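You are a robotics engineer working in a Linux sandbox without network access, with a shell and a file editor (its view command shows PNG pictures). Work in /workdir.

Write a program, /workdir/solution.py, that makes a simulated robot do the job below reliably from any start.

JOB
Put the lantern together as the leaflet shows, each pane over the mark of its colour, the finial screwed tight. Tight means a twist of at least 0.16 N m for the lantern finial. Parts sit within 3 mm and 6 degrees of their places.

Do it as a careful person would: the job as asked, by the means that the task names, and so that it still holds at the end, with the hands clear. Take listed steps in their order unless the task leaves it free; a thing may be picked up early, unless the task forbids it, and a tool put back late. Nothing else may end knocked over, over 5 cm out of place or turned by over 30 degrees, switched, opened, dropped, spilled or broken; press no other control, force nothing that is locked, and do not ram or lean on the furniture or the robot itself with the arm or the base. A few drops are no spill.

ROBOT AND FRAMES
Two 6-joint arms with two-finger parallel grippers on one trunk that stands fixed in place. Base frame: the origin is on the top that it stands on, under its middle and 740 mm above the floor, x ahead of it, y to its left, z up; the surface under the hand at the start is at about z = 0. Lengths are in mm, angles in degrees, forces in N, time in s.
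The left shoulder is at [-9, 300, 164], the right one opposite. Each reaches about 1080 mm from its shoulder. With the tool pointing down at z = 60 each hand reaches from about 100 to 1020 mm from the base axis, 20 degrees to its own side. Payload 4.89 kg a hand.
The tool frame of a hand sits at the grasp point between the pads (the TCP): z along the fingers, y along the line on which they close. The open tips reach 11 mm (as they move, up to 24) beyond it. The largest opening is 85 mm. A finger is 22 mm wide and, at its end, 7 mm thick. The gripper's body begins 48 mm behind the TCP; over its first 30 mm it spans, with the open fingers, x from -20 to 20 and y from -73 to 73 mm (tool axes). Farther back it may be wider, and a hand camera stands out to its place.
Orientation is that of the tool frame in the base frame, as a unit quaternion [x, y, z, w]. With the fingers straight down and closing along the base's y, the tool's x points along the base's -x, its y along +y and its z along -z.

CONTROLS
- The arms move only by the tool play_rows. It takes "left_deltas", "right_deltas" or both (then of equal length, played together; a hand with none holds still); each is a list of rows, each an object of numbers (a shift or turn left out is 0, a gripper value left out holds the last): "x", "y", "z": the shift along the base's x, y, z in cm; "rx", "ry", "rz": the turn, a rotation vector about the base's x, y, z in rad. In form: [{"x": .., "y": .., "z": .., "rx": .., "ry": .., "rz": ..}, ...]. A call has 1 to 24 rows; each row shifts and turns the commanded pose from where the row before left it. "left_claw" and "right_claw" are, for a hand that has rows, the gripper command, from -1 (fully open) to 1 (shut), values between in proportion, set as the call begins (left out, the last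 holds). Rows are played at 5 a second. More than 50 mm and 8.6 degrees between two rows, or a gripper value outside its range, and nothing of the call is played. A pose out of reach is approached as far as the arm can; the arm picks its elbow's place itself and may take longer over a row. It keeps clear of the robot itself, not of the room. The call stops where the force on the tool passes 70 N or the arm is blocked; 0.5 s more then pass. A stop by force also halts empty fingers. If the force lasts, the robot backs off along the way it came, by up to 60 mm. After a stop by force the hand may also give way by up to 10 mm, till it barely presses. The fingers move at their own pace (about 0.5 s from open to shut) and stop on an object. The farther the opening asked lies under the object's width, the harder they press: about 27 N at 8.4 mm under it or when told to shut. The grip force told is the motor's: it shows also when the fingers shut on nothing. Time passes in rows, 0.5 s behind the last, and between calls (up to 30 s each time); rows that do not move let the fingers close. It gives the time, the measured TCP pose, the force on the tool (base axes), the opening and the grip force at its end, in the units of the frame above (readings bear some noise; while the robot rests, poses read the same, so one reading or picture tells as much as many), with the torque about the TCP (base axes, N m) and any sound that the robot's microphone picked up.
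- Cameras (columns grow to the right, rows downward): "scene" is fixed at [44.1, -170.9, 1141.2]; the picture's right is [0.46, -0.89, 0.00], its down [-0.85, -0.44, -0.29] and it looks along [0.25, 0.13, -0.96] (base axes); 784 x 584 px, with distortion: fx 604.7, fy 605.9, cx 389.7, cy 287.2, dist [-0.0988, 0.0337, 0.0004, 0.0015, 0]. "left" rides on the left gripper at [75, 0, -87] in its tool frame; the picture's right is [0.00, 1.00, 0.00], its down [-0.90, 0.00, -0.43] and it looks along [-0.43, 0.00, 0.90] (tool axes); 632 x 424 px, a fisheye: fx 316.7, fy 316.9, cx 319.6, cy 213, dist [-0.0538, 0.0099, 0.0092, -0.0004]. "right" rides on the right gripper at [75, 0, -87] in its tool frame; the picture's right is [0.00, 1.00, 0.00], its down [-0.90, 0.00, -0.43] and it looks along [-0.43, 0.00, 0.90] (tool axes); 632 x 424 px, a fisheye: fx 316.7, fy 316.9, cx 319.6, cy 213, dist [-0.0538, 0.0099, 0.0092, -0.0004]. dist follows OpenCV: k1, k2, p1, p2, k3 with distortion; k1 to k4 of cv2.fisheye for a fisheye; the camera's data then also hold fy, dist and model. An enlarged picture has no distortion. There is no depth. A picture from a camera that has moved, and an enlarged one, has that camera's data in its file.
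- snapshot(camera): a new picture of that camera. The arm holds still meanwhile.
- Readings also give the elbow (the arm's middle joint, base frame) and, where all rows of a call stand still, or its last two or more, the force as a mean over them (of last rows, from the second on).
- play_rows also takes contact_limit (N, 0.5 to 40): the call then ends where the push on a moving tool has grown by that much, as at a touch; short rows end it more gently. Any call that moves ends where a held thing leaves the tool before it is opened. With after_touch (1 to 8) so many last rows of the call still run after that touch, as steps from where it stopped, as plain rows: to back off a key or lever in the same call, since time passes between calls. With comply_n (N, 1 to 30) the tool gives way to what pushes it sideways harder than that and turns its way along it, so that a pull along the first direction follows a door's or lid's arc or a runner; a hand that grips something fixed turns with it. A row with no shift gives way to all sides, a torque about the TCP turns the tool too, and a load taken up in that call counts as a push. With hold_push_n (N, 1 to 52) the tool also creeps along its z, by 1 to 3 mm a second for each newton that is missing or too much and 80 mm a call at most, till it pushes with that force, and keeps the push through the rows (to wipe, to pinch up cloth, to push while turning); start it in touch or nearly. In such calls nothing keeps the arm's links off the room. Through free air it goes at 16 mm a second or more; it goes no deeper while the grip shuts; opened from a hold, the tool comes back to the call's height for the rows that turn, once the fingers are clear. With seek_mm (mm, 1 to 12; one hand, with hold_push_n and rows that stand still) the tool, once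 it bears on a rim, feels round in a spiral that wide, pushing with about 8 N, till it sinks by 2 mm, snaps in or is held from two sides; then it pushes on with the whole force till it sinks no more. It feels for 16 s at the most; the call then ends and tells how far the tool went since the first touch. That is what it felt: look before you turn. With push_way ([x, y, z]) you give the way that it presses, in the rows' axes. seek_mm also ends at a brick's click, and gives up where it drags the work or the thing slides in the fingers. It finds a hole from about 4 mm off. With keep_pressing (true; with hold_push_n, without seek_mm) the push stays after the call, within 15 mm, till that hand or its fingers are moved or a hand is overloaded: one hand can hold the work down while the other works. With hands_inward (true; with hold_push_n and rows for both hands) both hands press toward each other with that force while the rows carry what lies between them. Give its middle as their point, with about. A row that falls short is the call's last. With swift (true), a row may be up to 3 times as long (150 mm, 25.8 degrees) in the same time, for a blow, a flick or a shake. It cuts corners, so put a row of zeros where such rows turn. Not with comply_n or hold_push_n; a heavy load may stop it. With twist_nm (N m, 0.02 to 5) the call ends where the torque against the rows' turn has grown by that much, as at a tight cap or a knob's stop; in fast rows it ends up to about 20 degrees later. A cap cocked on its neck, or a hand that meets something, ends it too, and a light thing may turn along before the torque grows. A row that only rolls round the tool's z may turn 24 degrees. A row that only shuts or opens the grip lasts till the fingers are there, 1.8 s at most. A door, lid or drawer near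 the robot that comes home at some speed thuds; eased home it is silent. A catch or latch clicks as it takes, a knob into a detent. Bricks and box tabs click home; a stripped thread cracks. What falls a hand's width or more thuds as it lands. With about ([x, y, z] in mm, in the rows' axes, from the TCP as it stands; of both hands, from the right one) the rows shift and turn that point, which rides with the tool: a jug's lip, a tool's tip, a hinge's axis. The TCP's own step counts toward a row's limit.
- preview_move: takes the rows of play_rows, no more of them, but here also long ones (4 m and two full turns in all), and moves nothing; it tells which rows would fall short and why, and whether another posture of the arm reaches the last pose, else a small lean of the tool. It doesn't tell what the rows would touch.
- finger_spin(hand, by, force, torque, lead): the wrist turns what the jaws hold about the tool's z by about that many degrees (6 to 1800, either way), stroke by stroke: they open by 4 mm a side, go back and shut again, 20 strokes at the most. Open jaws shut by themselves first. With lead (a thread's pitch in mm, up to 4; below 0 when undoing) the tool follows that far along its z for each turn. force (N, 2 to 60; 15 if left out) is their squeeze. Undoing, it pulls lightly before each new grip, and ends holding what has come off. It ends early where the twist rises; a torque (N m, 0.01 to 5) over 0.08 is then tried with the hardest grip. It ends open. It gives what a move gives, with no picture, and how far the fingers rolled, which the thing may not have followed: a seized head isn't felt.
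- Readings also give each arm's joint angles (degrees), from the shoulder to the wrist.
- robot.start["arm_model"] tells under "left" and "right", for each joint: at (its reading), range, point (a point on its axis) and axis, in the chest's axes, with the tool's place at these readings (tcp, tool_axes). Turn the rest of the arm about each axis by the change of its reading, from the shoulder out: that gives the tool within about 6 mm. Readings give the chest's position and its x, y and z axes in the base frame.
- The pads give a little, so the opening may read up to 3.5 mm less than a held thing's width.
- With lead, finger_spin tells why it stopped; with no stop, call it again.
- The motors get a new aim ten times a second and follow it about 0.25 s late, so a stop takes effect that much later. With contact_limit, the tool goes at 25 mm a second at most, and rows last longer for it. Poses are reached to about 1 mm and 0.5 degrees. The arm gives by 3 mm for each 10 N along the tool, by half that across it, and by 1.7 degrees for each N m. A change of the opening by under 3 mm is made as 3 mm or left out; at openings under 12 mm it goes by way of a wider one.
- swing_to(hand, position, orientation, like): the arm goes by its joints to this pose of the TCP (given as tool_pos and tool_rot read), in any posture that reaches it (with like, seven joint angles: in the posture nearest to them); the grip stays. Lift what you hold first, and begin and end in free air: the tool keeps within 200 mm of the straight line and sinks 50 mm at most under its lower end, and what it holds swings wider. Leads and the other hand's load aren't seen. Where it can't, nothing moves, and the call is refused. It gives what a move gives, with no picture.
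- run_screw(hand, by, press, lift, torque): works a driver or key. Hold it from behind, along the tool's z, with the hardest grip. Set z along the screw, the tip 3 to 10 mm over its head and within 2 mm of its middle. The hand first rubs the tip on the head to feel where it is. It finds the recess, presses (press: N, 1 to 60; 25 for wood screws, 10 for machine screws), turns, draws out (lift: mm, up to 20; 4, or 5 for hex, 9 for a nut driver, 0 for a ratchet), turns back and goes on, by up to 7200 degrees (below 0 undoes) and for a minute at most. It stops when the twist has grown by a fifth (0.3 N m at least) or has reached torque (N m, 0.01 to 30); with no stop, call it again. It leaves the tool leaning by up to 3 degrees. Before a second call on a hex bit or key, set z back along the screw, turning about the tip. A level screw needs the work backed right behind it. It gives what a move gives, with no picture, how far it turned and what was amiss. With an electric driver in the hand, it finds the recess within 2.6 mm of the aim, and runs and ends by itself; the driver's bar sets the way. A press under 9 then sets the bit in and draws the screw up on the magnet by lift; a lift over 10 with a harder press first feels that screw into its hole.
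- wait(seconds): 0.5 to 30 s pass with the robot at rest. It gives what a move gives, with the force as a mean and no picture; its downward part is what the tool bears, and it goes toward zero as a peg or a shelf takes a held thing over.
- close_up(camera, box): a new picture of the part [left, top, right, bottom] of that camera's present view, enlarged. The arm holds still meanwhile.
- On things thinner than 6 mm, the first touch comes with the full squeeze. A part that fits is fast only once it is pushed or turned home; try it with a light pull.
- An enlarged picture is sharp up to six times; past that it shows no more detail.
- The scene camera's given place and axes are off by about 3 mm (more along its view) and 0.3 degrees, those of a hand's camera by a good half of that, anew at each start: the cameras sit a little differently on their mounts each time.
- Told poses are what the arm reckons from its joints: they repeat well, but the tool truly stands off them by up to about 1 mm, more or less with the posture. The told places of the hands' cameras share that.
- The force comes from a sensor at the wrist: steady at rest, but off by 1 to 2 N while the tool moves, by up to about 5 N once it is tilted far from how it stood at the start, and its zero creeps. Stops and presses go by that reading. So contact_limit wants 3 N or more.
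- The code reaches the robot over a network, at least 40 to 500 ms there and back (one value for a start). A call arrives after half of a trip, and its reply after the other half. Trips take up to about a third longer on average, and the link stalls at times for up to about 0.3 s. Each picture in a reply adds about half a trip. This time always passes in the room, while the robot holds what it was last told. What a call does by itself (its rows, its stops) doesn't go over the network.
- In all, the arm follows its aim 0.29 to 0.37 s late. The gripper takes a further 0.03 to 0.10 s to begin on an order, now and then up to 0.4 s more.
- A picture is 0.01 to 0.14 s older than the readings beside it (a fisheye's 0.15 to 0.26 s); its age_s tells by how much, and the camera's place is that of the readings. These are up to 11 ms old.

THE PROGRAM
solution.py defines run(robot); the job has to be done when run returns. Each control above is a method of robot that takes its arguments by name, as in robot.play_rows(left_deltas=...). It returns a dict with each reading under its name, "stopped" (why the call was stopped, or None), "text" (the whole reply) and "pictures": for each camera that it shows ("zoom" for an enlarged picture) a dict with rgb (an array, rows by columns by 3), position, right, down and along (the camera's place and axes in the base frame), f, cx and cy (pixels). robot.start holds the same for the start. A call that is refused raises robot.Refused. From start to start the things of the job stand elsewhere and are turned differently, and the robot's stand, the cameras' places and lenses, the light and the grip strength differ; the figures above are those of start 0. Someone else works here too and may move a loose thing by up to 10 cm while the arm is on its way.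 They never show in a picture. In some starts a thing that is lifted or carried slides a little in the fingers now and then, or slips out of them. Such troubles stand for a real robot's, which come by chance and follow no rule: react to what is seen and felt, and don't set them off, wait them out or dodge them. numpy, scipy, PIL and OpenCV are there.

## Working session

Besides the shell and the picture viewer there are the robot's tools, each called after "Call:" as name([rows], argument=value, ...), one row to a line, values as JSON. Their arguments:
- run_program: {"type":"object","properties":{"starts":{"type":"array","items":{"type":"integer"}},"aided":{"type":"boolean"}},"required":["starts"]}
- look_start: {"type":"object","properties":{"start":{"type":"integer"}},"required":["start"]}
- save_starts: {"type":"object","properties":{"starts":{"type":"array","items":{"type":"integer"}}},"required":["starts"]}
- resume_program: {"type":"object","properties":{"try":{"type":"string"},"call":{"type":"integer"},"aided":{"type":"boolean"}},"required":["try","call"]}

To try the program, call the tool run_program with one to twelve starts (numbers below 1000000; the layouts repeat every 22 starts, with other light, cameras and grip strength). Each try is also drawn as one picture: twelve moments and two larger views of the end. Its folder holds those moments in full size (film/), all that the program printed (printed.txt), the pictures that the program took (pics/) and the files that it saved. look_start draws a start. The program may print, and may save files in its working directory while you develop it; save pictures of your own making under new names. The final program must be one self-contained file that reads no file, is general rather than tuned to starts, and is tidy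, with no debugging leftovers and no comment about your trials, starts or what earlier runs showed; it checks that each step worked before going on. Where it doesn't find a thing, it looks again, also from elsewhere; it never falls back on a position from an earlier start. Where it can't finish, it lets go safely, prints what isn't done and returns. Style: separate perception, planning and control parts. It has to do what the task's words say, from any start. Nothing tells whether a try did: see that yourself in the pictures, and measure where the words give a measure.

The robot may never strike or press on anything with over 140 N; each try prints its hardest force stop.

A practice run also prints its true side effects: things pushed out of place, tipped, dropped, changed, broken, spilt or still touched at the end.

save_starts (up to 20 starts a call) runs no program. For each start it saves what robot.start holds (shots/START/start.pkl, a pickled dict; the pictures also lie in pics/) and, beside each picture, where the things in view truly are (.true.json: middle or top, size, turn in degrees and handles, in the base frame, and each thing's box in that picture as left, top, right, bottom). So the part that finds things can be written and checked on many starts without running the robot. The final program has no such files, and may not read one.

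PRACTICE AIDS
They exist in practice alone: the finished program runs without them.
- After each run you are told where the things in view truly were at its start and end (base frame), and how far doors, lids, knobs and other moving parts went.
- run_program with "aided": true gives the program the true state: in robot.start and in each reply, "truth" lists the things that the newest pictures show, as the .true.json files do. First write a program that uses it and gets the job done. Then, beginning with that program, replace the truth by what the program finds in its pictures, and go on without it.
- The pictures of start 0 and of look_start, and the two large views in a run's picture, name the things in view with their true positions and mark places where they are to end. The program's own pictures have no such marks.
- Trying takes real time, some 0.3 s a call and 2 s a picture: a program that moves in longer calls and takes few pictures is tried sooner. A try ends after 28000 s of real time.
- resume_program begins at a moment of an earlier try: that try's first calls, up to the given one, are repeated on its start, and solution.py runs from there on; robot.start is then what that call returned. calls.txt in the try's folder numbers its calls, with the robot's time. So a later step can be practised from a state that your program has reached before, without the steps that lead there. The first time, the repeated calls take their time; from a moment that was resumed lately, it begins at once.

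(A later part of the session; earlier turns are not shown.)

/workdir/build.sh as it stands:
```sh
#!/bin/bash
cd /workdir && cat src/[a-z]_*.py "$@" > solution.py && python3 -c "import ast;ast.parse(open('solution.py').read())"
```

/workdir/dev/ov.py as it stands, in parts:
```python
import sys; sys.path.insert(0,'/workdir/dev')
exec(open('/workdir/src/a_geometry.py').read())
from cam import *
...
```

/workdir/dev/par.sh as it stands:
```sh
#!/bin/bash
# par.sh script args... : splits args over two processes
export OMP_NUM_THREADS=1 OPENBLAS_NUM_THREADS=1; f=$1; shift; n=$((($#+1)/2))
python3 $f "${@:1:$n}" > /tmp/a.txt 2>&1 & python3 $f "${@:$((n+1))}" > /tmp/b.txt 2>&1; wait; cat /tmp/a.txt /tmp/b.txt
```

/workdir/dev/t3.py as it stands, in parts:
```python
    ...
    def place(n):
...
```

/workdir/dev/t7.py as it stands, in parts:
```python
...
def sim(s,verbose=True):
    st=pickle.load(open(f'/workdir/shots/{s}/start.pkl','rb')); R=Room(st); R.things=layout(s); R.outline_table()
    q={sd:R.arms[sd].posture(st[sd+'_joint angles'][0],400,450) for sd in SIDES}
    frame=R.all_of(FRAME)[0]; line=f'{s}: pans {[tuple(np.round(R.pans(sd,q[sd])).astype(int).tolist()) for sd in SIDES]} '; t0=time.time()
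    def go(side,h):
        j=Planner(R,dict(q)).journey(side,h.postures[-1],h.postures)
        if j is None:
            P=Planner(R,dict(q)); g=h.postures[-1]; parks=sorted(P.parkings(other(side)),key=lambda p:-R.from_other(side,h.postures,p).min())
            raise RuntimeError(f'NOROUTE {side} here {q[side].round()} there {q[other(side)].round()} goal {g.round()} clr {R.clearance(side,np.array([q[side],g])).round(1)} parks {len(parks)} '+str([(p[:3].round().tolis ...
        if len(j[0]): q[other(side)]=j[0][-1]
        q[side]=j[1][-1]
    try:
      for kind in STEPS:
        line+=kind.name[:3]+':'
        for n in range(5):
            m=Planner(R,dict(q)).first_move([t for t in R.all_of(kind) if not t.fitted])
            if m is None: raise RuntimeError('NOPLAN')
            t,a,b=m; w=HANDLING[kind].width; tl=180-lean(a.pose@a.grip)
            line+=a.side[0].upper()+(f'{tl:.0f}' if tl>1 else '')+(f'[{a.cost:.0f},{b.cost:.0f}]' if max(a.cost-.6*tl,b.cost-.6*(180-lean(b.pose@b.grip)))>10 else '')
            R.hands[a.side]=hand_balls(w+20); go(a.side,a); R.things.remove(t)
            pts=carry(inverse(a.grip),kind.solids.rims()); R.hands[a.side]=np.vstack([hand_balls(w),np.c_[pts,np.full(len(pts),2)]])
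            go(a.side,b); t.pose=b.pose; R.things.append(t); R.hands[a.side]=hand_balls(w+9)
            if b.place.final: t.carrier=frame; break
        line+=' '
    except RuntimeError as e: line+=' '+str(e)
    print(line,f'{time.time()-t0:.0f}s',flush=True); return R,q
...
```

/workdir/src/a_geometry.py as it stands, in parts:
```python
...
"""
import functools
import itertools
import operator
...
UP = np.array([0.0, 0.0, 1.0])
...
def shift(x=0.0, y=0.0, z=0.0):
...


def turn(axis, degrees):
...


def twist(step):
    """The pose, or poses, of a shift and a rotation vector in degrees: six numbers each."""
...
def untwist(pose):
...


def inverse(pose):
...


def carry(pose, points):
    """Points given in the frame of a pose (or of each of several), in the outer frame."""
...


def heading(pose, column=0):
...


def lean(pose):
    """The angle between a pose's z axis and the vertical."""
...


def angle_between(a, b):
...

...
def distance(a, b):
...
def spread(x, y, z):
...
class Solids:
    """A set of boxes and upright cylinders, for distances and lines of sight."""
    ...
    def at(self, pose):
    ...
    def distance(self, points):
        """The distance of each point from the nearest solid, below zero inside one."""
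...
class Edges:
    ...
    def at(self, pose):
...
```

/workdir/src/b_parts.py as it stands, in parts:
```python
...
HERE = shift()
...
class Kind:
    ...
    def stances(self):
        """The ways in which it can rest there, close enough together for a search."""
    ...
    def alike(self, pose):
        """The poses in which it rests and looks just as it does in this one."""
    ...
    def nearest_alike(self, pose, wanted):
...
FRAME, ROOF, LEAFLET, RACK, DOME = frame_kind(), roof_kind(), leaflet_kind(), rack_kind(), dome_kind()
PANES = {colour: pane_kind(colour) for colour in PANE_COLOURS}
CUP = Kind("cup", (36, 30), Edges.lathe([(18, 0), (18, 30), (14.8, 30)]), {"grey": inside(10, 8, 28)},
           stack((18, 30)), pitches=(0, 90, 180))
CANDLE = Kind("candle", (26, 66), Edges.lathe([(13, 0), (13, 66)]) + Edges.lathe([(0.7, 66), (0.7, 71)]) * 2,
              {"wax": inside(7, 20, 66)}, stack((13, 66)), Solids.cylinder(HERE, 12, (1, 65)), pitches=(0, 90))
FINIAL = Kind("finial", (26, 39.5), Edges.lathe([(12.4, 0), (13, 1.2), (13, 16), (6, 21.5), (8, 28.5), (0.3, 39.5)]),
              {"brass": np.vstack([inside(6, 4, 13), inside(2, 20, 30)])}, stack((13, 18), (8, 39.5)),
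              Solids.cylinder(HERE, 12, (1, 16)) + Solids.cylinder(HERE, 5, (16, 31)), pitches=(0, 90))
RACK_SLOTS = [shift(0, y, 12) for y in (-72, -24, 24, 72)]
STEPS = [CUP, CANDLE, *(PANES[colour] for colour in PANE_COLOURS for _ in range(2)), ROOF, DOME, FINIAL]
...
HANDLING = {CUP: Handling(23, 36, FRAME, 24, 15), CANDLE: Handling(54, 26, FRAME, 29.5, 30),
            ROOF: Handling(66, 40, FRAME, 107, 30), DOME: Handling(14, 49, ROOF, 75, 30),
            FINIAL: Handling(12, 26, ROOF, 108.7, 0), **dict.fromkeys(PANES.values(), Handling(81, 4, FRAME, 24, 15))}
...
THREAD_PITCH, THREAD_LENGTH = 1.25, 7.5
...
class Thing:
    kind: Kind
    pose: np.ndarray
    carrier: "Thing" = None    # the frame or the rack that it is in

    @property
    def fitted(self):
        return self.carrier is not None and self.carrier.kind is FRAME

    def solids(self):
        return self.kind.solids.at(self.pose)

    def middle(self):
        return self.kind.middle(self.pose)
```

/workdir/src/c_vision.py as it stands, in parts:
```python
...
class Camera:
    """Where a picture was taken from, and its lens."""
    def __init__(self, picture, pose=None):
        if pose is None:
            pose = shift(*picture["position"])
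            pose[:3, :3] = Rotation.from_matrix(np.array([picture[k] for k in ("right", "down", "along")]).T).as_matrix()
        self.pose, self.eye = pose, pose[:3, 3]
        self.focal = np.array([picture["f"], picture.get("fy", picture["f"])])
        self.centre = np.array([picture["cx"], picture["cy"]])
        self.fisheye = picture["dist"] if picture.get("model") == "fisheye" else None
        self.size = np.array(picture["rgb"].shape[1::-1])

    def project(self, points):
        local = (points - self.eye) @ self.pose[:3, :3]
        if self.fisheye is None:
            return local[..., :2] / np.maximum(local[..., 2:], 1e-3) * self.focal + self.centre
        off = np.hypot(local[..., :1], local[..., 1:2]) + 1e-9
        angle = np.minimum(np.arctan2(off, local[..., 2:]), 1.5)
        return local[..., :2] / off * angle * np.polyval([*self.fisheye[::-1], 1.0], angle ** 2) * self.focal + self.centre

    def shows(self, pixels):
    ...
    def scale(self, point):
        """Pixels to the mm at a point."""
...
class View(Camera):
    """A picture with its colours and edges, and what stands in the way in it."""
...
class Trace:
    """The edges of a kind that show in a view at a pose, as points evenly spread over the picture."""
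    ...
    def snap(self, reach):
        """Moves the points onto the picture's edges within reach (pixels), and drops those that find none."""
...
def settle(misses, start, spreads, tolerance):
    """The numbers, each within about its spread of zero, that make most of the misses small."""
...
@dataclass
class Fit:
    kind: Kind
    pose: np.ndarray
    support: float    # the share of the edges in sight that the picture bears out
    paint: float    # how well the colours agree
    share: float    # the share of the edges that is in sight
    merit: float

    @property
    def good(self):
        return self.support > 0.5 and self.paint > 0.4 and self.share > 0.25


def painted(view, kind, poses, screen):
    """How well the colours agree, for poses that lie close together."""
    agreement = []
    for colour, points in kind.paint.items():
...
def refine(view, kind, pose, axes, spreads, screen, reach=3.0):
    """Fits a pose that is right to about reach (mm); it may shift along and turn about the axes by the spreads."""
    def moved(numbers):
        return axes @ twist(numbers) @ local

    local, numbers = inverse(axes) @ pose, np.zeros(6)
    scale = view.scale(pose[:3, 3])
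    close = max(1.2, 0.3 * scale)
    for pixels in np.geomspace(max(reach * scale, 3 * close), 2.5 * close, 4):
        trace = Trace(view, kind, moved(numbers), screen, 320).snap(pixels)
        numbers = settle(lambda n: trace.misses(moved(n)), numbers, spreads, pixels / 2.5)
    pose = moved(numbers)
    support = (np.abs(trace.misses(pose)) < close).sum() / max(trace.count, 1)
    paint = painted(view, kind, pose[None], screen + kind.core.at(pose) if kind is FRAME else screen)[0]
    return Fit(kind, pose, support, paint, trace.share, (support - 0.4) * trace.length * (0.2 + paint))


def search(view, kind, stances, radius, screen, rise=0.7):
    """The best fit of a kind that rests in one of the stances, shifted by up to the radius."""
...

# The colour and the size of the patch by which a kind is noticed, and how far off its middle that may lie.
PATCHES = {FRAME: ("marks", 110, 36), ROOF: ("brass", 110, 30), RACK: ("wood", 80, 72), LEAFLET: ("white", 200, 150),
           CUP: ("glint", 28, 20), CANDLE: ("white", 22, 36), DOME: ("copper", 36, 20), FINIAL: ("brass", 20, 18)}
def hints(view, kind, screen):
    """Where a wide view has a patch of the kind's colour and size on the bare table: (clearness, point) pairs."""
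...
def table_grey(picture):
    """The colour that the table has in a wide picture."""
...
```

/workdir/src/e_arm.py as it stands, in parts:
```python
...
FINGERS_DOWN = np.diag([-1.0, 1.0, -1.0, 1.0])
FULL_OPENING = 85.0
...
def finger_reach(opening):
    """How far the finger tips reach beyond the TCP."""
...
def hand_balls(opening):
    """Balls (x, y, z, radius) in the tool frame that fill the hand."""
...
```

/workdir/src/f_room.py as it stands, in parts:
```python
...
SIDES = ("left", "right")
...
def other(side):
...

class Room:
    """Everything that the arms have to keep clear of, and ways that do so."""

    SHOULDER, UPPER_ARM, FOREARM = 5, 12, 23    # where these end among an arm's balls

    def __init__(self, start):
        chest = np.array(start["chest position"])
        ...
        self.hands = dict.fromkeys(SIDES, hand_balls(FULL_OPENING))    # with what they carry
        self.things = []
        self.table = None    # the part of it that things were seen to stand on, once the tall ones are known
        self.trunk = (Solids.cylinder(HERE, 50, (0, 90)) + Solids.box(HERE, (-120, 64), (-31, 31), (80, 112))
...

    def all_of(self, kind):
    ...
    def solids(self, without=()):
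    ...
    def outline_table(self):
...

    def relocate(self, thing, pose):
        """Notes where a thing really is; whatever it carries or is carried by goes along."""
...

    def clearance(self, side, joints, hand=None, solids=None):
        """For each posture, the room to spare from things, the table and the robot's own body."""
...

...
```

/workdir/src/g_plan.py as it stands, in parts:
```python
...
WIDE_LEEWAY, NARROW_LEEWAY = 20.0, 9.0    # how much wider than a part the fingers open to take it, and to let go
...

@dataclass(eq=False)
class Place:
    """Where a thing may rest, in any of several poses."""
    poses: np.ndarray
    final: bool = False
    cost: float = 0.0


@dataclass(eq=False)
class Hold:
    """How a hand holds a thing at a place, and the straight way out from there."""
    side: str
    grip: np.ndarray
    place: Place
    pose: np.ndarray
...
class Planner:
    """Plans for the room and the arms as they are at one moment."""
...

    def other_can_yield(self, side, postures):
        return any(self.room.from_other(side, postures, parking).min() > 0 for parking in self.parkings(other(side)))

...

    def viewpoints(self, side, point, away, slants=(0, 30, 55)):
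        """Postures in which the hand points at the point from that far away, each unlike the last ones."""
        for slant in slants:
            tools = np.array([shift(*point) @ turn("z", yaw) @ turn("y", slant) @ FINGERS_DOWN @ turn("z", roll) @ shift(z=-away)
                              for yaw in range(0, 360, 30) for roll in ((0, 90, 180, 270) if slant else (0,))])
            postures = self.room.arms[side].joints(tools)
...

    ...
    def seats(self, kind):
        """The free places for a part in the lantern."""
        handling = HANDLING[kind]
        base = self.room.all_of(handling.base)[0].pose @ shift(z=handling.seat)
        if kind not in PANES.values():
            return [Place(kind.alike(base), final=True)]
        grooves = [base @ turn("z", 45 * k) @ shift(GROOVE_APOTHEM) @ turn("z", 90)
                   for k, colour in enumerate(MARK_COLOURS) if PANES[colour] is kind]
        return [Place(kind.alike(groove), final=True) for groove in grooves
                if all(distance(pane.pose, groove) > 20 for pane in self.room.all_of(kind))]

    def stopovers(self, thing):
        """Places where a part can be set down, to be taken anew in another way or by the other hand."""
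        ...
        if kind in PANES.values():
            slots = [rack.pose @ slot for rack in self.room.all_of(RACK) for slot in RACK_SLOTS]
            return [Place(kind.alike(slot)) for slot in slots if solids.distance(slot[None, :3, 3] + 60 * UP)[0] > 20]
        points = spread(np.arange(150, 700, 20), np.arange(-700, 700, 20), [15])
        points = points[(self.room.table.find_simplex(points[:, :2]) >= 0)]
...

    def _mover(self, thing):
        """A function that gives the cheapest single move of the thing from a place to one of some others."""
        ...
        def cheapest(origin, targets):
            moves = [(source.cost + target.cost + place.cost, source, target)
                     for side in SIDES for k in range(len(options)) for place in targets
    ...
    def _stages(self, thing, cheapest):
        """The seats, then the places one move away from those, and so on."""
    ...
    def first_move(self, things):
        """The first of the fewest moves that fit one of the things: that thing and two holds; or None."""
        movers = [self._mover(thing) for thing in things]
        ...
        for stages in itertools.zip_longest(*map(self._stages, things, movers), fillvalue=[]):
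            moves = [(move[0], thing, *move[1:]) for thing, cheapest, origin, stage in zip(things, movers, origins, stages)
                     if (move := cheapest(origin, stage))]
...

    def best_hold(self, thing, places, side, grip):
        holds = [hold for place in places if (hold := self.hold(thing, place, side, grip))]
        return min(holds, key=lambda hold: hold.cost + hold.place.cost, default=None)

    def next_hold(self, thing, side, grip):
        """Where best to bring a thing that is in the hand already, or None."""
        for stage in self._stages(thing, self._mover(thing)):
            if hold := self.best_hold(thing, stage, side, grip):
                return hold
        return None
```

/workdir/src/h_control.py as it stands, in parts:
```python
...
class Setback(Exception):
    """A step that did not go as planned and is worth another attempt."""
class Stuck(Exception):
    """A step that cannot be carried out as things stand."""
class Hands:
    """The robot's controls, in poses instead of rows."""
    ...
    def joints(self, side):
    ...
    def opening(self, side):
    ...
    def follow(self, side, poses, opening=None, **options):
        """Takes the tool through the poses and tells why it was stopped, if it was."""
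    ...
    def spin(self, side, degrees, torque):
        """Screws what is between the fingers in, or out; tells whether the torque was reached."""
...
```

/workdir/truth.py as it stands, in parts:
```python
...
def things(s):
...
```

```bash
cd /workdir && python3 - <<'E'
p='src/a_geometry.py'; s=open(p).read()
s=s.replace("import functools\n","import contextlib\nimport functools\n"); open(p,'w').write(s)

p='src/c_vision.py'; s=open(p).read()
s=s.replace('''        self.pose, self.eye = pose, pose[:3, 3]
        self.focal''','''        self.pose = pose
        self.focal''').replace('''    def project(self, points):''','''    @property
    def eye(self):
        return self.pose[:3, 3]

    def project(self, points):''')
s=s.replace('''class Fit:
    kind: Kind
''','''class Fit:
    view: View
    kind: Kind
''').replace("return Fit(kind, pose,","return Fit(view, kind, pose,")
s=s.replace('''        return self.support > 0.5 and self.paint > 0.4 and self.share > 0.25
''','''        return self.support > 0.5 and self.paint > 0.4 and self.share > 0.25

    @property
    def sure(self):
        return self.support > 0.65 and self.paint > 0.5 and self.share > 0.5
''')
s=s.replace('''# The colour and the size of the patch''','''def read_slot(view, slot, screen):
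    """The pane that best fits a slot of a rack, in which it may lean and stand off the middle."""
    poses = np.array([slot @ shift(x) @ turn("x", tilt) for x in range(-12, 13, 3) for tilt in np.linspace(-7, 7, 11)])
    scores = {kind: painted(view, kind, poses, screen) for kind in PANES.values()}
    kind = max(scores, key=lambda kind: scores[kind].max())
    best = poses[scores[kind] >= 0.9 * scores[kind].max()]
    middle = twist(np.median([untwist(inverse(slot) @ pose) for pose in best], axis=0))
    return refine(view, kind, slot @ middle, slot, (5, 0.7, 0.5, 4, 0.5, 1), screen, 4)


def calibration(fits, screen):
    """How a camera sits off its told place, from fits of one thing seen from several sides; and that thing's pose."""
    def arrange(numbers):
        for fit, pose in zip(fits, told):
            fit.view.pose = pose @ twist(numbers[:6])
        return first @ twist([*numbers[6:9], 0, 0, numbers[9]])

    def misses(numbers):
        pose = arrange(numbers)
        return np.concatenate([trace.misses(pose) / trace.view.scale(pose[:3, 3]) for trace in traces])

    told, first, numbers = [fit.view.pose for fit in fits], fits[0].pose.copy(), np.zeros(10)
    first[:3, 3] = np.mean([fit.pose[:3, 3] for fit in fits], axis=0)
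    if fits[0].kind is FRAME:
        first[2, 3] = 0.0
    for reach in (4, 2.5, 1.5, 0.8, 0.6):
        pose = arrange(numbers)
        traces = [Trace(fit.view, fit.kind, pose, screen, 400).snap(max(3, reach * fit.view.scale(pose[:3, 3]))) for fit in fits]
        numbers = settle(misses, numbers, (2, 2, 2, 0.2, 0.2, 0.2, 5, 5, 0.5, 2), reach / 3)
    return twist(numbers[:6]), arrange(numbers)


# The colour and the size of the patch''')
open(p,'w').write(s)

p='src/f_room.py'; s=open(p).read()
s=s.replace('''class Room:
''','''@dataclass
class Load:
    side: str
    thing: Thing
    grip: np.ndarray


class Room:
''').replace('''        self.things = []
''','''        self.things, self.load = [], None
''')
a=s.index("    def relocate"); b=s.index("    def clearance")
s=s[:a]+'''    def group(self, thing):
        """A thing with all that it carries or is carried by."""
        carrier = thing.carrier or thing
        return [member for member in self.things if carrier in (member, member.carrier)]

    def relocate(self, thing, pose):
        change = pose @ inverse(thing.pose)
        for member in self.group(thing):
            member.pose = change @ member.pose

    def pane_in(self, slot):
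        return next((thing for thing in self.things if thing.kind in PANES.values() and distance(thing.pose, slot) < 22), None)

    def take(self, side, thing, grip):
        self.things.remove(thing)
        self.load, thing.carrier = Load(side, thing, grip), None
        rims = carry(inverse(grip), thing.kind.solids.rims())
        self.hands[side] = np.vstack([hand_balls(HANDLING[thing.kind].width), np.pad(rims, ((0, 0), (0, 1)), constant_values=2)])

    def let_go(self, pose=None, carrier=None):
        """Notes that the hand is empty, and where its load is now if that is known."""
        load, self.load = self.load, None
        self.hands[load.side] = hand_balls(HANDLING[load.thing.kind].width + NARROW_LEEWAY)
        if pose is not None:
            load.thing.pose, load.thing.carrier = pose, carrier
            self.things.append(load.thing)

'''+s[b:]
open(p,'w').write(s)

p='src/g_plan.py'; s=open(p).read()
s=s.replace('''    def viewpoints(self, side, point, away, slants=(0, 30, 55)):
        """Postures in which the hand points at the point from that far away, each unlike the last ones."""
        for slant in slants:
            tools = np.array([shift(*point) @ turn("z", yaw) @ turn("y", slant) @ FINGERS_DOWN @ turn("z", roll) @ shift(z=-away)
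''','''    def viewpoints(self, side, point, away):
        """Postures that show the point to a hand from that far away, each unlike the ones before."""
        load = self.room.load
        back = shift(-100 if load and load.side == side and load.thing.kind is ROOF else 0, 0, -away)
        for slant in (0, 30, 55):
            tools = np.array([shift(*point) @ turn("z", yaw) @ turn("y", slant) @ FINGERS_DOWN @ turn("z", roll) @ back
''')
s=s.replace('''    final: bool = False
''','''    carrier: Thing = None
''').replace('''    cost: float = 0.0


@dataclass(eq=False)
class Hold''','''    cost: float = 0.0

    @property
    def final(self):
        return self.carrier is not None and self.carrier.kind is FRAME


@dataclass(eq=False)
class Hold''')
s=s.replace("        handling = HANDLING[kind]\n        base =","        handling, frame = HANDLING[kind], self.room.all_of(FRAME)[0]\n        base =")
s=s.replace("Place(kind.alike(base), final=True)","Place(kind.alike(base), frame)").replace('''Place(kind.alike(groove), final=True) for groove in grooves
                if all(distance(pane.pose, groove) > 20 for pane in self.room.all_of(kind))]''','''Place(kind.alike(groove), frame) for groove in grooves if not self.room.pane_in(groove)]''')
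s=s.replace('''            slots = [rack.pose @ slot for rack in self.room.all_of(RACK) for slot in RACK_SLOTS]
            return [Place(kind.alike(slot)) for slot in slots if solids.distance(slot[None, :3, 3] + 60 * UP)[0] > 20]
''','''            return [Place(kind.alike(slot), rack) for rack in self.room.all_of(RACK)
                    for slot in rack.pose @ RACK_SLOTS if not self.room.pane_in(slot)]
''')
s=s.replace('''    def best_hold(self, thing, places, side, grip):
        holds = [hold for place in places if (hold := self.hold(thing, place, side, grip))]
        return min(holds, key=lambda hold: hold.cost + hold.place.cost, default=None)

    def next_hold(self, thing, side, grip):
        """Where best to bring a thing that is in the hand already, or None."""
        for stage in self._stages(thing, self._mover(thing)):
            if hold := self.best_hold(thing, stage, side, grip):
                return hold
        return None
''','''    def next_hold(self, onward=True):
        """Where best to bring the thing in the hand: on towards its seat, or just down; or None."""
        load = self.room.load
        stages = self._stages(load.thing, self._mover(load.thing)) if onward else [self.stopovers(load.thing)]
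        for stage in stages:
            holds = [hold for place in stage if (hold := self.hold(load.thing, place, load.side, load.grip))]
            if holds:
                return min(holds, key=lambda hold: hold.cost + hold.place.cost)
        return None
''')
s=s.replace('''that thing and two holds; or None."""''','''that thing and the hold to take it with; or None."""''').replace("moves = [(move[0], thing, *move[1:])","moves = [(move[0], thing, move[1])").replace("moves = [(source.cost + target.cost + place.cost, source, target)","moves = [(source.cost + target.cost + place.cost, source)")
s=s.replace('''    def other_can_yield''','''    def homes(self, side):
        """Postures to withdraw to, the best first."""
        return sorted(self.parkings(side)[1:], key=lambda parking: np.abs(parking - (-20, -15, 98, 0, 0, 0))[:3].sum())

    def other_can_yield''')
open(p,'w').write(s)
p='src/b_parts.py'; s=open(p).read()
s=s.replace("RACK_SLOTS = [shift(0, y, 12) for y in (-72, -24, 24, 72)]","RACK_SLOTS = np.array([shift(0, y, 12) for y in (-72, -24, 24, 72)])")
open(p,'w').write(s)
E
cat > src/d_eyes.py <<'E'


# ============================================================================ perception: finding and measuring

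class Eyes:
    """The hand cameras, used from where the hands stand."""

    def __init__(self, robot, hands, room):
        self.robot, self.hands, self.room = robot, hands, room
        self.lenses = robot.start["pictures"]
        self.mounts = {side: inverse(hands.pose(side)) @ Camera(self.lenses[side]).pose for side in SIDES}
        self.corrections = {}    # from where a camera is told to be to where it is
        self.greys = {}

    def _view(self, side, picture):
        balls = [np.column_stack(arm.balls(self.hands.joints(name), hand_balls(self.hands.opening(name))))
                 for name, arm in self.room.arms.items()]
        view = View(picture, Camera(picture).pose @ self.corrections.get(side, HERE), self.greys[side], np.vstack(balls))
        view.side = side
        return view

    def wide(self, side):
        picture = self.robot.snapshot(camera=side)["pictures"][side]
        self.greys.setdefault(side, table_grey(picture))
        return self._view(side, picture)

    def close(self, side, point, size):
        """An enlarged view that spans the size (mm) about a point."""
        camera = Camera(self.lenses[side], self.hands.pose(side) @ self.mounts[side])
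        half = np.clip(size / 2 * camera.scale(point), 53, 200)
        centre = np.clip(camera.project(point), half, camera.size - 1 - half)
        box = [int(edge) for edge in (*(centre - half), *(centre + half))]
        return self._view(side, self.robot.close_up(camera=side, box=box)["pictures"]["zoom"])

    def screen(self, without=()):
        """What may stand in front of a thing."""
        screen, load = self.room.solids(without) + self.room.trunk, self.room.load
        return screen + load.thing.kind.solids.at(self.hands.pose(load.side) @ inverse(load.grip)) if load else screen

    def discover(self, views, kind, tries, without=()):
        """The best fit of a kind where no other thing is known, among the clearest hints in wide views; or None."""
        screen, radius = self.screen(without), PATCHES[kind][2]
        leads = [(clearness, view, point) for view in views for clearness, point in hints(view, kind, screen)]
        fits = []
        for _, view, point in sorted(leads, key=lambda lead: -lead[0])[:tries]:
            if kind is not LEAFLET:
                view = self.close(view.side, point, max(kind.size) + 2 * radius)
            fit = search(view, kind, shift(*point[:2]) @ kind.stances(), radius, screen)
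            if fit.good and screen.distance(kind.middle(fit.pose)) > 5:
                fits.append(fit)
                if fit.sure:
                    break
        return max(fits, key=lambda fit: fit.merit, default=None)

    def measure(self, side, thing, radius=12.0):
        """Fits a known thing anew, whichever way it has turned."""
        kind, (x, y, _) = thing.kind, thing.middle()
        view = self.close(side, thing.middle(), 1.2 * max(kind.size) + 2 * radius)
        floor = thing.pose[2, 3] if thing.fitted else 0.0
        return search(view, kind, shift(x, y, floor) @ kind.stances(), radius, self.screen([thing]))

    def read_rack(self, view, rack):
        """Notes which pane stands in each slot that the view shows."""
        for slot in rack.pose @ RACK_SLOTS:
            pane = self.room.pane_in(slot)
            fit = read_slot(view, slot, self.screen([pane]))
            if pane and fit.share > 0.5 and fit.paint < 0.1:
                self.room.things.remove(pane)
            elif fit.paint > 0.5:
                if pane is None:
                    self.room.things.append(pane := Thing(fit.kind, slot, rack))
                along = (inverse(slot) @ fit.pose)[0, 3] if fit.good else 0.0
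                pane.kind, pane.pose = fit.kind, slot @ shift(along)

    def in_hand(self):
        """Fits the held part, which may have slid down between the pads."""
        load = self.room.load
        kind, tool = load.thing.kind, self.hands.pose(load.side)
        pose, pinch = tool @ inverse(load.grip), tool @ shift(z=finger_reach(HANDLING[kind].width) - 10)
        view = self.close(load.side, kind.middle(pose), 1.6 * max(kind.size))
        fits = [refine(view, kind, shift(z=-slid) @ pose, pinch, (1.5, 0.3, 4, 0.5, 3, 1), Solids(), 2) for slid in (0, 3, 6, 10)]
        return max(fits, key=lambda fit: fit.support)

    def confirm(self, side, thing):
        """Fits a part where it should be in the lantern."""
        view = self.close(side, thing.middle(), 1.3 * max(thing.kind.size) + 10)
        return refine(view, thing.kind, thing.pose, shift(*thing.middle()), (1.5, 1.5, 2, 1.5, 1.5, 2), self.screen([thing]), 2.5)
E
cat >> src/h_control.py <<'E'


class Mover:
    """Moves the arms along planned ways, and notices when a held part is lost."""

    def __init__(self, hands, room):
        self.hands, self.room = hands, room

    def planner(self):
        return Planner(self.room, {side: self.hands.joints(side) for side in SIDES})

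    def check(self, stopped):
        load = self.room.load
        if load and self.hands.opening(load.side) < max(1.0, HANDLING[load.thing.kind].width - 8):
            self.room.let_go()
            raise Setback("it slipped out of the fingers")
        if stopped:
            raise Setback(stopped)

    def try_to_go(self, side, goal, onward=(), opening=None):
        """Brings an arm into a posture, if there is a way, with the other arm clear of the onward ones too."""
        if opening is not None:
            self.room.hands[side] = hand_balls(opening)
        journey = self.planner().journey(side, goal, onward)
        if journey is None:
            return False
        aside, way = journey
        if len(aside):
            self.check(self.hands.follow(other(side), self.room.arms[other(side)].poses(aside)))
        self.check(self.hands.follow(side, self.room.arms[side].poses(way), opening))
        return True

    def go(self, hold, opening=None):
        """Brings a hand to the upper end of a hold's straight way."""
        for _ in range(2):
            if self.try_to_go(hold.side, hold.postures[-1], hold.postures, opening):
                return
            self.withdraw()
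        raise Setback("there is no free way")

    def withdraw(self):
        for side in sorted(SIDES, key=lambda side: -self.hands.joints(side)[0]):
            any(self.try_to_go(side, home) for home in self.planner().homes(side)[:4])

    def slide(self, side, goal, step=15.0):
        self.check(self.hands.move(side, goal, step))

    def feel(self, side, goal):
        """Moves gently towards the goal and tells whether something was touched on the way."""
        stopped = self.hands.move(side, goal, 3.0, contact_limit=6)
        touched = "as much as was asked" in (stopped or "")
        self.check(None if touched else stopped)
        return touched

    @contextlib.contextmanager
    def reaching(self, side, above):
        """Begins at a pose and goes straight back to it, whatever happens below."""
        self.slide(side, above)
        try:
            yield
        finally:
            self.slide(side, above)
E
cat > src/i_job.py <<'E'


# ============================================================================ the job: looking about

TALL_THINGS = [LEAFLET, ROOF, FRAME, RACK, RACK]
SMALL_THINGS = [DOME, CANDLE, FINIAL, CUP]
# Out and up, and how far the wrist is pitched, swung and rolled; none of them turns the shoulder.
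OUTLOOKS = [(340, 450, 10, 0, 0), (400, 450, -25, 0, 0), (400, 450, 0, 0, 100), (400, 450, 0, 0, -100),
            (280, 560, -10, 25, 0), (280, 560, -10, -25, 0), (520, 400, -45, 0, 0)]


class Scout:
    """Takes the cameras to where they can see, and keeps the room up to date."""

    def __init__(self, eyes, mover, room):
        self.eyes, self.mover, self.room = eyes, mover, room

    def _outlooks(self):
        """Moves both hands from one high outlook to the next, and gives what they see."""
        for out, height, pitch, swing, roll in OUTLOOKS:
            moved = []
            for side, arm in self.room.arms.items():
                pan = self.mover.hands.joints(side)[0]
                if self.mover.try_to_go(side, arm.posture(pan, out, height) + (0, 0, 0, pitch, swing, roll or pan)):
                    moved.append(side)
            yield [self.eyes.wide(side) for side in moved]

    def _looks(self, side, point, away=190):
        """Moves a hand, later the other one, from one viewpoint of a point to the next, and names it."""
        for hand in (side, other(side)):
            for posture in self.mover.planner().viewpoints(hand, point, away):
                if self.mover.try_to_go(hand, posture):
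                    yield hand

    def _nearer_side(self, point):
        return SIDES[int(point[1] < 0)]

    def _note(self, fit):
        thing = Thing(fit.kind, fit.pose)
        self.room.things.append(thing)
        if fit.kind is RACK:
            self.room.things += [Thing(pane, slot, thing) for pane, slot in zip(PANES.values(), fit.pose @ RACK_SLOTS)]
            self.eyes.read_rack(self.eyes.close(fit.view.side, fit.pose[:3, 3] + 60 * UP, 240), thing)
        return thing

    def survey(self):
        """Finds the things on the table, and how the cameras sit."""
        for side in SIDES:
            pose = self.mover.hands.pose(side)
            self.mover.try_to_go(side, self.room.arms[side].joints(shift(z=max(0, 370 - pose[2, 3])) @ pose))
        missing, sightings = TALL_THINGS + SMALL_THINGS, []
        for count, views in enumerate(self._outlooks()):
            for kind in list(missing):
                if kind in TALL_THINGS or (count > 0 and missing[0] in SMALL_THINGS):
                    if fit := self.eyes.discover(views, kind, 4):
                        missing.remove(kind)
                        sightings.append((self._note(fit), fit.view))
            if not missing or (count >= 3 and missing[0] in SMALL_THINGS):
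                break
        else:
            raise Stuck(f"the {missing[0].name} is not to be seen")
        self.room.outline_table()
        self.calibrate()
        for thing, view in sightings:
            if thing.kind is not FRAME and view.side in self.eyes.corrections:
                view.pose = view.pose @ self.eyes.corrections[view.side]
                fit = refine(view, thing.kind, thing.pose, shift(*thing.middle()), (8, 8, 0.7, 0, 0, 4), self.eyes.screen([thing]), 6)
                if fit.good:
                    self.room.relocate(thing, fit.pose)
        for kind in missing:
            self.find(kind)

    def calibrate(self):
        """Calibrates each camera that is not yet, and can get over the lantern."""
        mark = next((roof for roof in self.room.all_of(ROOF) if roof.fitted), self.room.all_of(FRAME)[0])
        for side in SIDES:
            fits = []
            for posture in () if side in self.eyes.corrections else self.mover.planner().viewpoints(side, mark.middle(), 150):
                if self.mover.try_to_go(side, posture, opening=FULL_OPENING) and (fit := self._sight(side, mark)):
                    fits = [earlier for earlier in fits if distance(earlier.pose, fit.pose) < 12] + [fit]
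                if len(fits) == 3:
                    self.eyes.corrections[side], pose = calibration(fits, self.eyes.screen([mark]) + mark.kind.core.at(fit.pose))
                    self.room.relocate(mark, pose)
                    break

    def _sight(self, side, thing):
        """Notes where a thing is, if the hand sees it from where it stands, in its place or moved."""
        fit = self.eyes.measure(side, thing)
        if not fit.good and fit.share > 0.25 and not thing.fitted:
            fit = self.eyes.discover([self.eyes.wide(side)], thing.kind, 3, self.room.group(thing))
        if not (fit and fit.good):
            return None
        fit.pose = thing.kind.nearest_alike(fit.pose, thing.pose)
        self.room.relocate(thing, fit.pose)
        if thing.kind is RACK:
            self.eyes.read_rack(fit.view, thing)
        return fit

    def locate(self, side, thing):
        """Measures a thing from where the hand is or, failing that, from elsewhere."""
        looks = itertools.chain([side], self._looks(side, thing.middle()))
        if not any(self._sight(hand, thing) for hand in itertools.islice(looks, 6)):
            self.find(thing.kind, thing)

    def find(self, kind, thing=None, near=None):
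        """Searches the table for a kind; if a known thing of it is given, that one has gone from its place."""
        if kind in PANES.values():
            return self._find_pane(kind)
        spots = sorted(spread((220, 450), (-560, -280, 0, 280, 560), [0]), key=lambda spot: np.linalg.norm(spot - near)
                       if near is not None else 0)
        for spot in spots:
            for side in itertools.islice(self._looks(self._nearer_side(spot), spot, 330), 2):
                fit = self.eyes.discover([self.eyes.wide(side)], kind, 4, self.room.group(thing) if thing else ())
                if fit and thing:
                    return self.room.relocate(thing, kind.nearest_alike(fit.pose, thing.pose))
                if fit:
                    return self._note(fit)
        raise Stuck(f"the {kind.name} is not to be found")

    def _find_pane(self, kind):
        for rack in self.room.all_of(RACK) * 2:
            for side in itertools.islice(self._looks(self._nearer_side(rack.middle()), rack.middle()), 3):
                self._sight(side, rack)
                if any(not pane.fitted for pane in self.room.all_of(kind)):
                    return
        raise Stuck(f"no {kind.name} is to be found")

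    def confirm(self, side, thing):
        """Whether a part is seen to sit where it was put."""
        for hand in itertools.islice(itertools.chain([side], self._looks(side, thing.middle())), 7):
            fit = self.eyes.confirm(hand, thing)
            if fit.good and np.linalg.norm(thing.kind.middle(fit.pose) - thing.middle()) < 3 and lean(fit.pose) < 5:
                return True
        return False


# ============================================================================ the job: fitting the parts

ATTEMPTS = 12    # moves and setbacks for one part
FINIAL_TORQUE = 0.24


class Fitter:
    """Takes the parts and puts them in their places."""

    def __init__(self, scout, mover, room):
        self.scout, self.mover, self.room = scout, mover, room
        self.hands, self.eyes = mover.hands, scout.eyes

    def fit(self, kind):
        for _ in range(ATTEMPTS):
            try:
                if self.room.load is None:
                    self._fetch(kind)
                hold = self.mover.planner().next_hold() or self.mover.planner().next_hold(onward=False)
                if hold is None:
                    raise Stuck(f"there is no place for the {kind.name}")
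                self._place(hold)
                if hold.place.final:
                    return
            except Setback as setback:
                print(f"{kind.name}: {setback}")
        raise Stuck(f"the {kind.name} could not be fitted")

    def put_away(self):
        """Sets down what is still held."""
        for _ in range(3):
            with contextlib.suppress(Setback):
                if self.room.load and (hold := self.mover.planner().next_hold(onward=False)):
                    self._place(hold)

    def _fetch(self, kind):
        if all(thing.fitted for thing in self.room.all_of(kind)):
            self.scout.find(kind, near=self.mover.last_load_at)
        self.scout.calibrate()
        loose = [thing for thing in self.room.all_of(kind) if not thing.fitted]
        move = self.mover.planner().first_move(loose)
        if move is None:
            self.mover.withdraw()
            self.scout.locate(SIDES[int(loose[0].pose[1, 3] < 0)], loose[0].carrier or loose[0])
            raise Setback("no way to fit it is known")
        thing, hold = move
        side, width = hold.side, HANDLING[kind].width
        self.mover.go(hold, width + WIDE_LEEWAY)
        self.scout.locate(side, thing.carrier or thing)
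        pose = kind.nearest_alike(thing.pose, hold.pose)
        if thing not in self.room.all_of(kind) or distance(pose, hold.pose) > 7 or angle_between(pose, hold.pose) > 10:
            raise Setback("it is not where it was")
        self._return_to(hold)
        with self.mover.reaching(side, hold.lift @ pose @ hold.grip):
            if self.mover.feel(side, pose @ hold.grip):
                raise Setback("the fingers met something on the way down")
            if not max(1.0, width - 5) < self.hands.grip(side, 0) < width + 4:
                self.hands.grip(side, width + WIDE_LEEWAY)
                raise Setback("the fingers did not close on it")
            self.room.take(side, thing, hold.grip)

    def _return_to(self, hold):
        now, above = self.hands.pose(hold.side), hold.lift @ hold.pose @ hold.grip
        if distance(now, above) > 5 or angle_between(now, above) > 5:
            self.mover.go(hold)

    def _grip_as_seen(self):
        load, fit = self.room.load, self.eyes.in_hand()
        return inverse(fit.pose) @ self.hands.pose(load.side) if fit.good else load.grip

    def _place(self, hold):
        side, thing, pose = hold.side, self.room.load.thing, hold.pose
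        handling = HANDLING[thing.kind]
        self.mover.go(hold)
        if base := self.room.all_of(handling.base)[0] if hold.place.final else hold.place.carrier:
            on_base = inverse(base.pose) @ pose
            self.scout.locate(side, base)
            pose = base.pose @ on_base
            if distance(pose, hold.pose) > 5 or angle_between(pose, hold.pose) > 5:
                raise Setback(f"the {base.kind.name} is not where it was")
            self._return_to(hold)
        screwed = hold.place.final and thing.kind is FINIAL
        rest, grip = shift(z=THREAD_LENGTH * screwed) @ pose, self._grip_as_seen()
        with self.mover.reaching(side, hold.lift @ pose @ grip):
            self.mover.feel(side, shift(z=-3) @ rest @ grip)
            if base and self._height_over(rest, grip) > 2 and self._height_over(rest, self._grip_as_seen()) > 2:
                raise Setback("it does not go home")
            if screwed:
                self._screw()
            self.hands.grip(side, handling.width + NARROW_LEEWAY)
            self.room.let_go(pose, hold.place.carrier)
        if hold.place.final and not self.scout.confirm(side, thing):
            self.room.things.remove(thing)
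            raise Setback("it is not seen in its place")

    def _height_over(self, pose, grip):
        return (self.hands.pose(self.room.load.side) @ inverse(grip))[2, 3] - pose[2, 3]

    def _screw(self):
        side = self.room.load.side
        for _ in range(5):
            if self.hands.spin(side, 900, FINIAL_TORQUE):
                return
        raise Stuck("the finial does not get tight")


def run(robot):
    hands, room = Hands(robot), Room(robot.start)
    mover = Mover(hands, room)
    scout = Scout(Eyes(robot, hands, room), mover, room)
    fitter = Fitter(scout, mover, room)
    to_do = list(STEPS)
    try:
        scout.survey()
        while to_do:
            fitter.fit(to_do[0])
            del to_do[0]
    except (Stuck, Setback, robot.Refused) as trouble:
        print(f"Stopped: {trouble}. Not done: {', '.join(kind.name for kind in to_do)}.")
    with contextlib.suppress(Stuck, Setback, robot.Refused):
        fitter.put_away()
        mover.withdraw()
E
python3 - <<'E'
p='/workdir/src/h_control.py'; s=open(p).read()
s=s.replace('''        self.hands, self.room = hands, room

    def planner''','''        self.hands, self.room = hands, room
        self.last_load_at = None

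    def planner''').replace('''            self.room.let_go()
            raise''','''            self.room.let_go()
            self.last_load_at = self.hands.pose(load.side)[:3, 3]
            raise''')
open(p,'w').write(s)
E
cat > dev/logging.py <<'E'


# ---- development logging (not part of the final program)
import time as _time
_LOG = open("log.txt", "w", buffering=1)
_ST = {"truth": None, "n": 0, "pic": 0, "t0": _time.time()}
_NAMES = {"cup": "candle cup", "rack": "pane holder", "leaflet": "leaflet"}


def _log(*a):
    print(f"[{_ST['n']}]", *a, file=_LOG)


def _r(v, n=1):
    return np.round(np.asarray(v, float), n).tolist()


def _true(kind, point):
    name = _NAMES.get(kind.name, "lantern " + kind.name.split()[-1])
    c = [t for t in _ST["truth"] or [] if t["name"] == name]
    return min(c, key=lambda t: np.linalg.norm(np.array(t["centre"]) - point), default=None)


def _fit(f):
    if f is None:
        return "None"
    m = f.kind.middle(f.pose)
    s = f"{f.kind.name} {_r(m)} yaw{heading(f.pose, 2 if 45 < lean(f.pose) < 135 else 0):.1f} lean{lean(f.pose):.1f} s{f.support:.2f} p{f.paint:.2f} v{f.share:.2f} m{f.merit:.0f} {'GOOD' if f.good else 'bad'} pic{getattr(f.view, 'n', '')}"
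    t = _true(f.kind, m)
    if t:
        c = carry(f.pose, [(0, 0, {"candle": 35.5}.get(f.kind.name, f.kind.size[1] / 2))])[0]
        s += f" err{_r(c - t['centre'])} T(yaw{t['yaw']:.0f} tilt{t['tilt']})"
    return s


class _Robot:
    def __init__(self, robot):
        self._robot, self.start, self.Refused = robot, robot.start, robot.Refused

    def __getattr__(self, name):
        def call(**k):
            out = getattr(self._robot, name)(**k)
            _ST["n"] += 1
            _ST["truth"] = out.get("truth") or _ST["truth"]
            if out.get("stopped") and "as much as was asked" not in out["stopped"] or out.get("sound"):
                _log("  STOP", name, out.get("stopped"), out.get("sound"))
            return out
        return call


def _wrap(owner, name, after):
    inner = owner[name] if isinstance(owner, dict) else getattr(owner, name)

    def outer(*a, **k):
        try:
            out = inner(*a, **k)
        except (Setback, Stuck) as e:
            _log(f"  !{name} {type(e).__name__} {e}")
            raise
        text = after(out, *a, **k)
        if text:
            _log(text)
        return out
    owner.__setitem__(name, outer) if isinstance(owner, dict) else setattr(owner, name, outer)


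def _tag(view, eyes, side, picture):
    view.n = _ST["n"]


def _hand(out, eyes):
    load = eyes.room.load
    d = untwist(inverse(eyes.hands.pose(load.side) @ inverse(load.grip)) @ out.pose)
    return f"  in_hand d{_r(d)} " + _fit(out)


_wrap(Eyes, "_view", _tag)
_wrap(globals(), "search", lambda f, *a, **k: "  search " + _fit(f))
_wrap(globals(), "read_slot", lambda f, *a, **k: "    slot " + _fit(f))
_wrap(globals(), "calibration", lambda o, *a: f"calibration {_r(untwist(o[0]), 2)} {_r(o[1][:3, 3])}")
_wrap(Eyes, "in_hand", _hand)
_wrap(Eyes, "confirm", lambda f, e, s, t: f"  confirm d{_r(f.kind.middle(f.pose) - t.middle())} " + _fit(f))
_wrap(Mover, "try_to_go", lambda o, m, side, goal, *a, **k: None if o else f"  NO WAY {side} {_r(goal, 0)} from {_r(m.hands.joints(side), 0)} other {_r(m.hands.joints(other(side)), 0)}")
_wrap(Mover, "feel", lambda o, m, side, goal: f"  feel {side} touched={o} off{_r(m.hands.pose(side)[:3, 3] - goal[:3, 3])} F{m.hands.reading[side + '_force']}")
_wrap(Mover, "slide", lambda o, m, side, goal, *a: f"  slide off{_r(m.hands.pose(side)[:3, 3] - goal[:3, 3])} {angle_between(m.hands.pose(side), goal):.2f}" if distance(m.hands.pose(side), goal) > 0.45 else None)
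_wrap(Hands, "grip", lambda o, h, side, w: f"  grip {w} -> {o}")
_wrap(Hands, "spin", lambda o, h, side, *a: f"  spin {o} z{h.pose(side)[2, 3]} rolled {h.reading.get('fingers rolled')} T{h.reading[side + '_ft_torque']} {h.reading['stopped']}")
_wrap(Planner, "first_move", lambda o, *a: f"PICK {o[0].kind.name} {o[1].side} at {_r(o[0].middle(), 0)} tilt{180 - lean(o[1].grip):.0f} cost{o[1].cost:.0f} q{_r(o[1].postures[0], 0)} t={_time.time() - _ST['t0']:.0f}" if o else "PICK none")
_wrap(Planner, "next_hold", lambda o, *a, **k: f"PUT final={o.place.final} {_r(o.pose[:3, 3], 0)} lean{lean(o.pose):.0f} cost{o.cost:.0f} q{_r(o.postures[0], 0)}" if o else "PUT none")
for _name in ("_fetch", "_place"):
    _wrap(Fitter, _name, lambda *a: None)
_wrap(Scout, "survey", lambda o, s: "SURVEY " + "; ".join(f"{t.kind.name} {_r(t.middle()[:2], 0)}" for t in s.room.things))
_plain_run = run


def run(robot):
    _plain_run(_Robot(robot))
    _log(f"END t={_time.time() - _ST['t0']:.0f}")
E
mv dev/logging.py dev/log.py
python3 - <<'E'
s=open('/workdir/dev/t7.py').read()
s=s.replace("t,a,b=m;","t,a=m;").replace("+(f'[{a.cost:.0f},{b.cost:.0f}]' if max(a.cost-.6*tl,b.cost-.6*(180-lean(b.pose@b.grip)))>10 else '')","")
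a=s.index("go(a.side,a); R.things"); b=s.index("        line+=' '\n")
s=s[:a]+"""go(a.side,a); R.take(a.side,t,a.grip); b=Planner(R,dict(q)).next_hold()
            go(a.side,b); R.let_go(b.pose,b.place.carrier)
            if b.place.final: break
"""+s[b:]
open('/workdir/dev/t7.py','w').write(s)
E
dev/par.sh dev/t7.py 7 1; ./build.sh dev/log.py; pip list 2>/dev/null | grep -i -E "flake|lint|ruff"
```

```text
7: pans [(-15, 158), (-158, 158)] cup:R can:R red:L red:R yel:L yel:L30L gre:L gre:R15 blu:L blu:R15 roo:L dom:L fin:R30R40L  58s
1: pans [(-158, 158), (-29, 158)] cup:L can:L red:R red:L yel:L yel:L gre:L gre:R40R blu:R blu:L15 roo:R dom:R40R fin:R40R  36s
```

Call:
run_program(starts=[6], aided=true)

```text
start 6: the program crashed; ended at 11 s after 6 calls; force stops 0; side effects: none; picture: runs/022_start6/film.png
truly, at the start (base frame, mm): lantern frame middle [313.0, 198.0, 58.0], turned 6.0 degrees; lantern pane middle [249.0, 21.0, 58.0], turned 36.0 degrees; lantern pane middle [388.0, 386.0, 58.0], turned 9.0 degrees; lantern roof middle [305.0, 673.0, 61.0], turned 93.0 degrees; lantern pane middle [396.0, 339.0, 58.0], turned 9.0 degrees; lantern pane middle [221.0, 60.0, 58.0], turned 36.0 degrees; lantern candle middle [166.0, -269.0, 36.0], turned 171.0 degrees; lantern pane middle [381.0, 434.0, 58.0], turned 9.0 degrees; lantern pane middle [277.0, -18.0, 58.0], turned 36.0 degrees; lantern pane middle [374.0, 481.0, 58.0], turned 9.0 degrees; candle cup middle [414.0, -194.0, 15.0], turned 87.0 degrees; lantern dome middle [334.0, -322.0, 17.0], turned 4.0 degrees; lantern pane middle [305.0, -57.0, 58.0], turned 36.0 degrees; lantern finial middle [493.0, -6.0, 13.0], turned -3.0 degrees; pane holder middle [385.0,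 410.0, 14.0], turned -81.0 degrees; leaflet middle [607.0, 317.0, 133.0], turned -108.0 degrees
truly, at the end (base frame, mm): lantern frame middle [313.0, 198.0, 58.0], turned 6.0 degrees; lantern pane middle [249.0, 21.0, 58.0], turned 36.0 degrees; lantern pane middle [388.0, 386.0, 58.0], turned 9.0 degrees; lantern roof middle [305.0, 673.0, 61.0], turned 93.0 degrees; lantern pane middle [396.0, 339.0, 58.0], turned 9.0 degrees; lantern pane middle [221.0, 60.0, 58.0], turned 36.0 degrees; lantern candle middle [166.0, -269.0, 36.0], turned 171.0 degrees; lantern pane middle [381.0, 434.0, 58.0], turned 9.0 degrees; lantern pane middle [277.0, -18.0, 58.0], turned 36.0 degrees; lantern pane middle [374.0, 481.0, 58.0], turned 9.0 degrees; candle cup middle [414.0, -194.0, 15.0], turned 87.0 degrees; lantern dome middle [334.0, -322.0, 17.0], turned 4.0 degrees; lantern pane middle [305.0, -57.0, 58.0], turned 36.0 degrees; lantern finial middle [493.0, -6.0, 13.0], turned -3.0 degrees
Traceback (most recent call last):
  File "solution.py", line 1736, in run
    _plain_run(_Robot(robot))
    ~~~~~~~~~~^^^^^^^^^^^^^^^
  File "solution.py", line 1631, in run
    scout.survey()
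    ~~~~~~~~~~~~^^
  File "solution.py", line 1695, in outer
    out = inner(*a, **k)
  File "solution.py", line 1436, in survey
    if fit := self.eyes.discover(views, kind, 4):
              ~~~~~~~~~~~~~~~~~~^^^^^^^^^^^^^^^^
  File "solution.py", line 736, in discover
    fit = search(view, kind, shift(*point[:2]) @ kind.stances(), radius, screen)
  File "solution.py", line 1695, in outer
    out = inner(*a, **k)
  File "solution.py", line 615, in search
    trace = Trace(view, kind, stance, screen, 90)
  File "solution.py", line 526, in __init__
    chosen = np.searchsorted(lengths, (np.arange(count) + 0.5) / count * lengths[-1])
                                                                         ~~~~~~~^^^^
IndexError: index -1 is out of bounds for axis 0 with size 0
```

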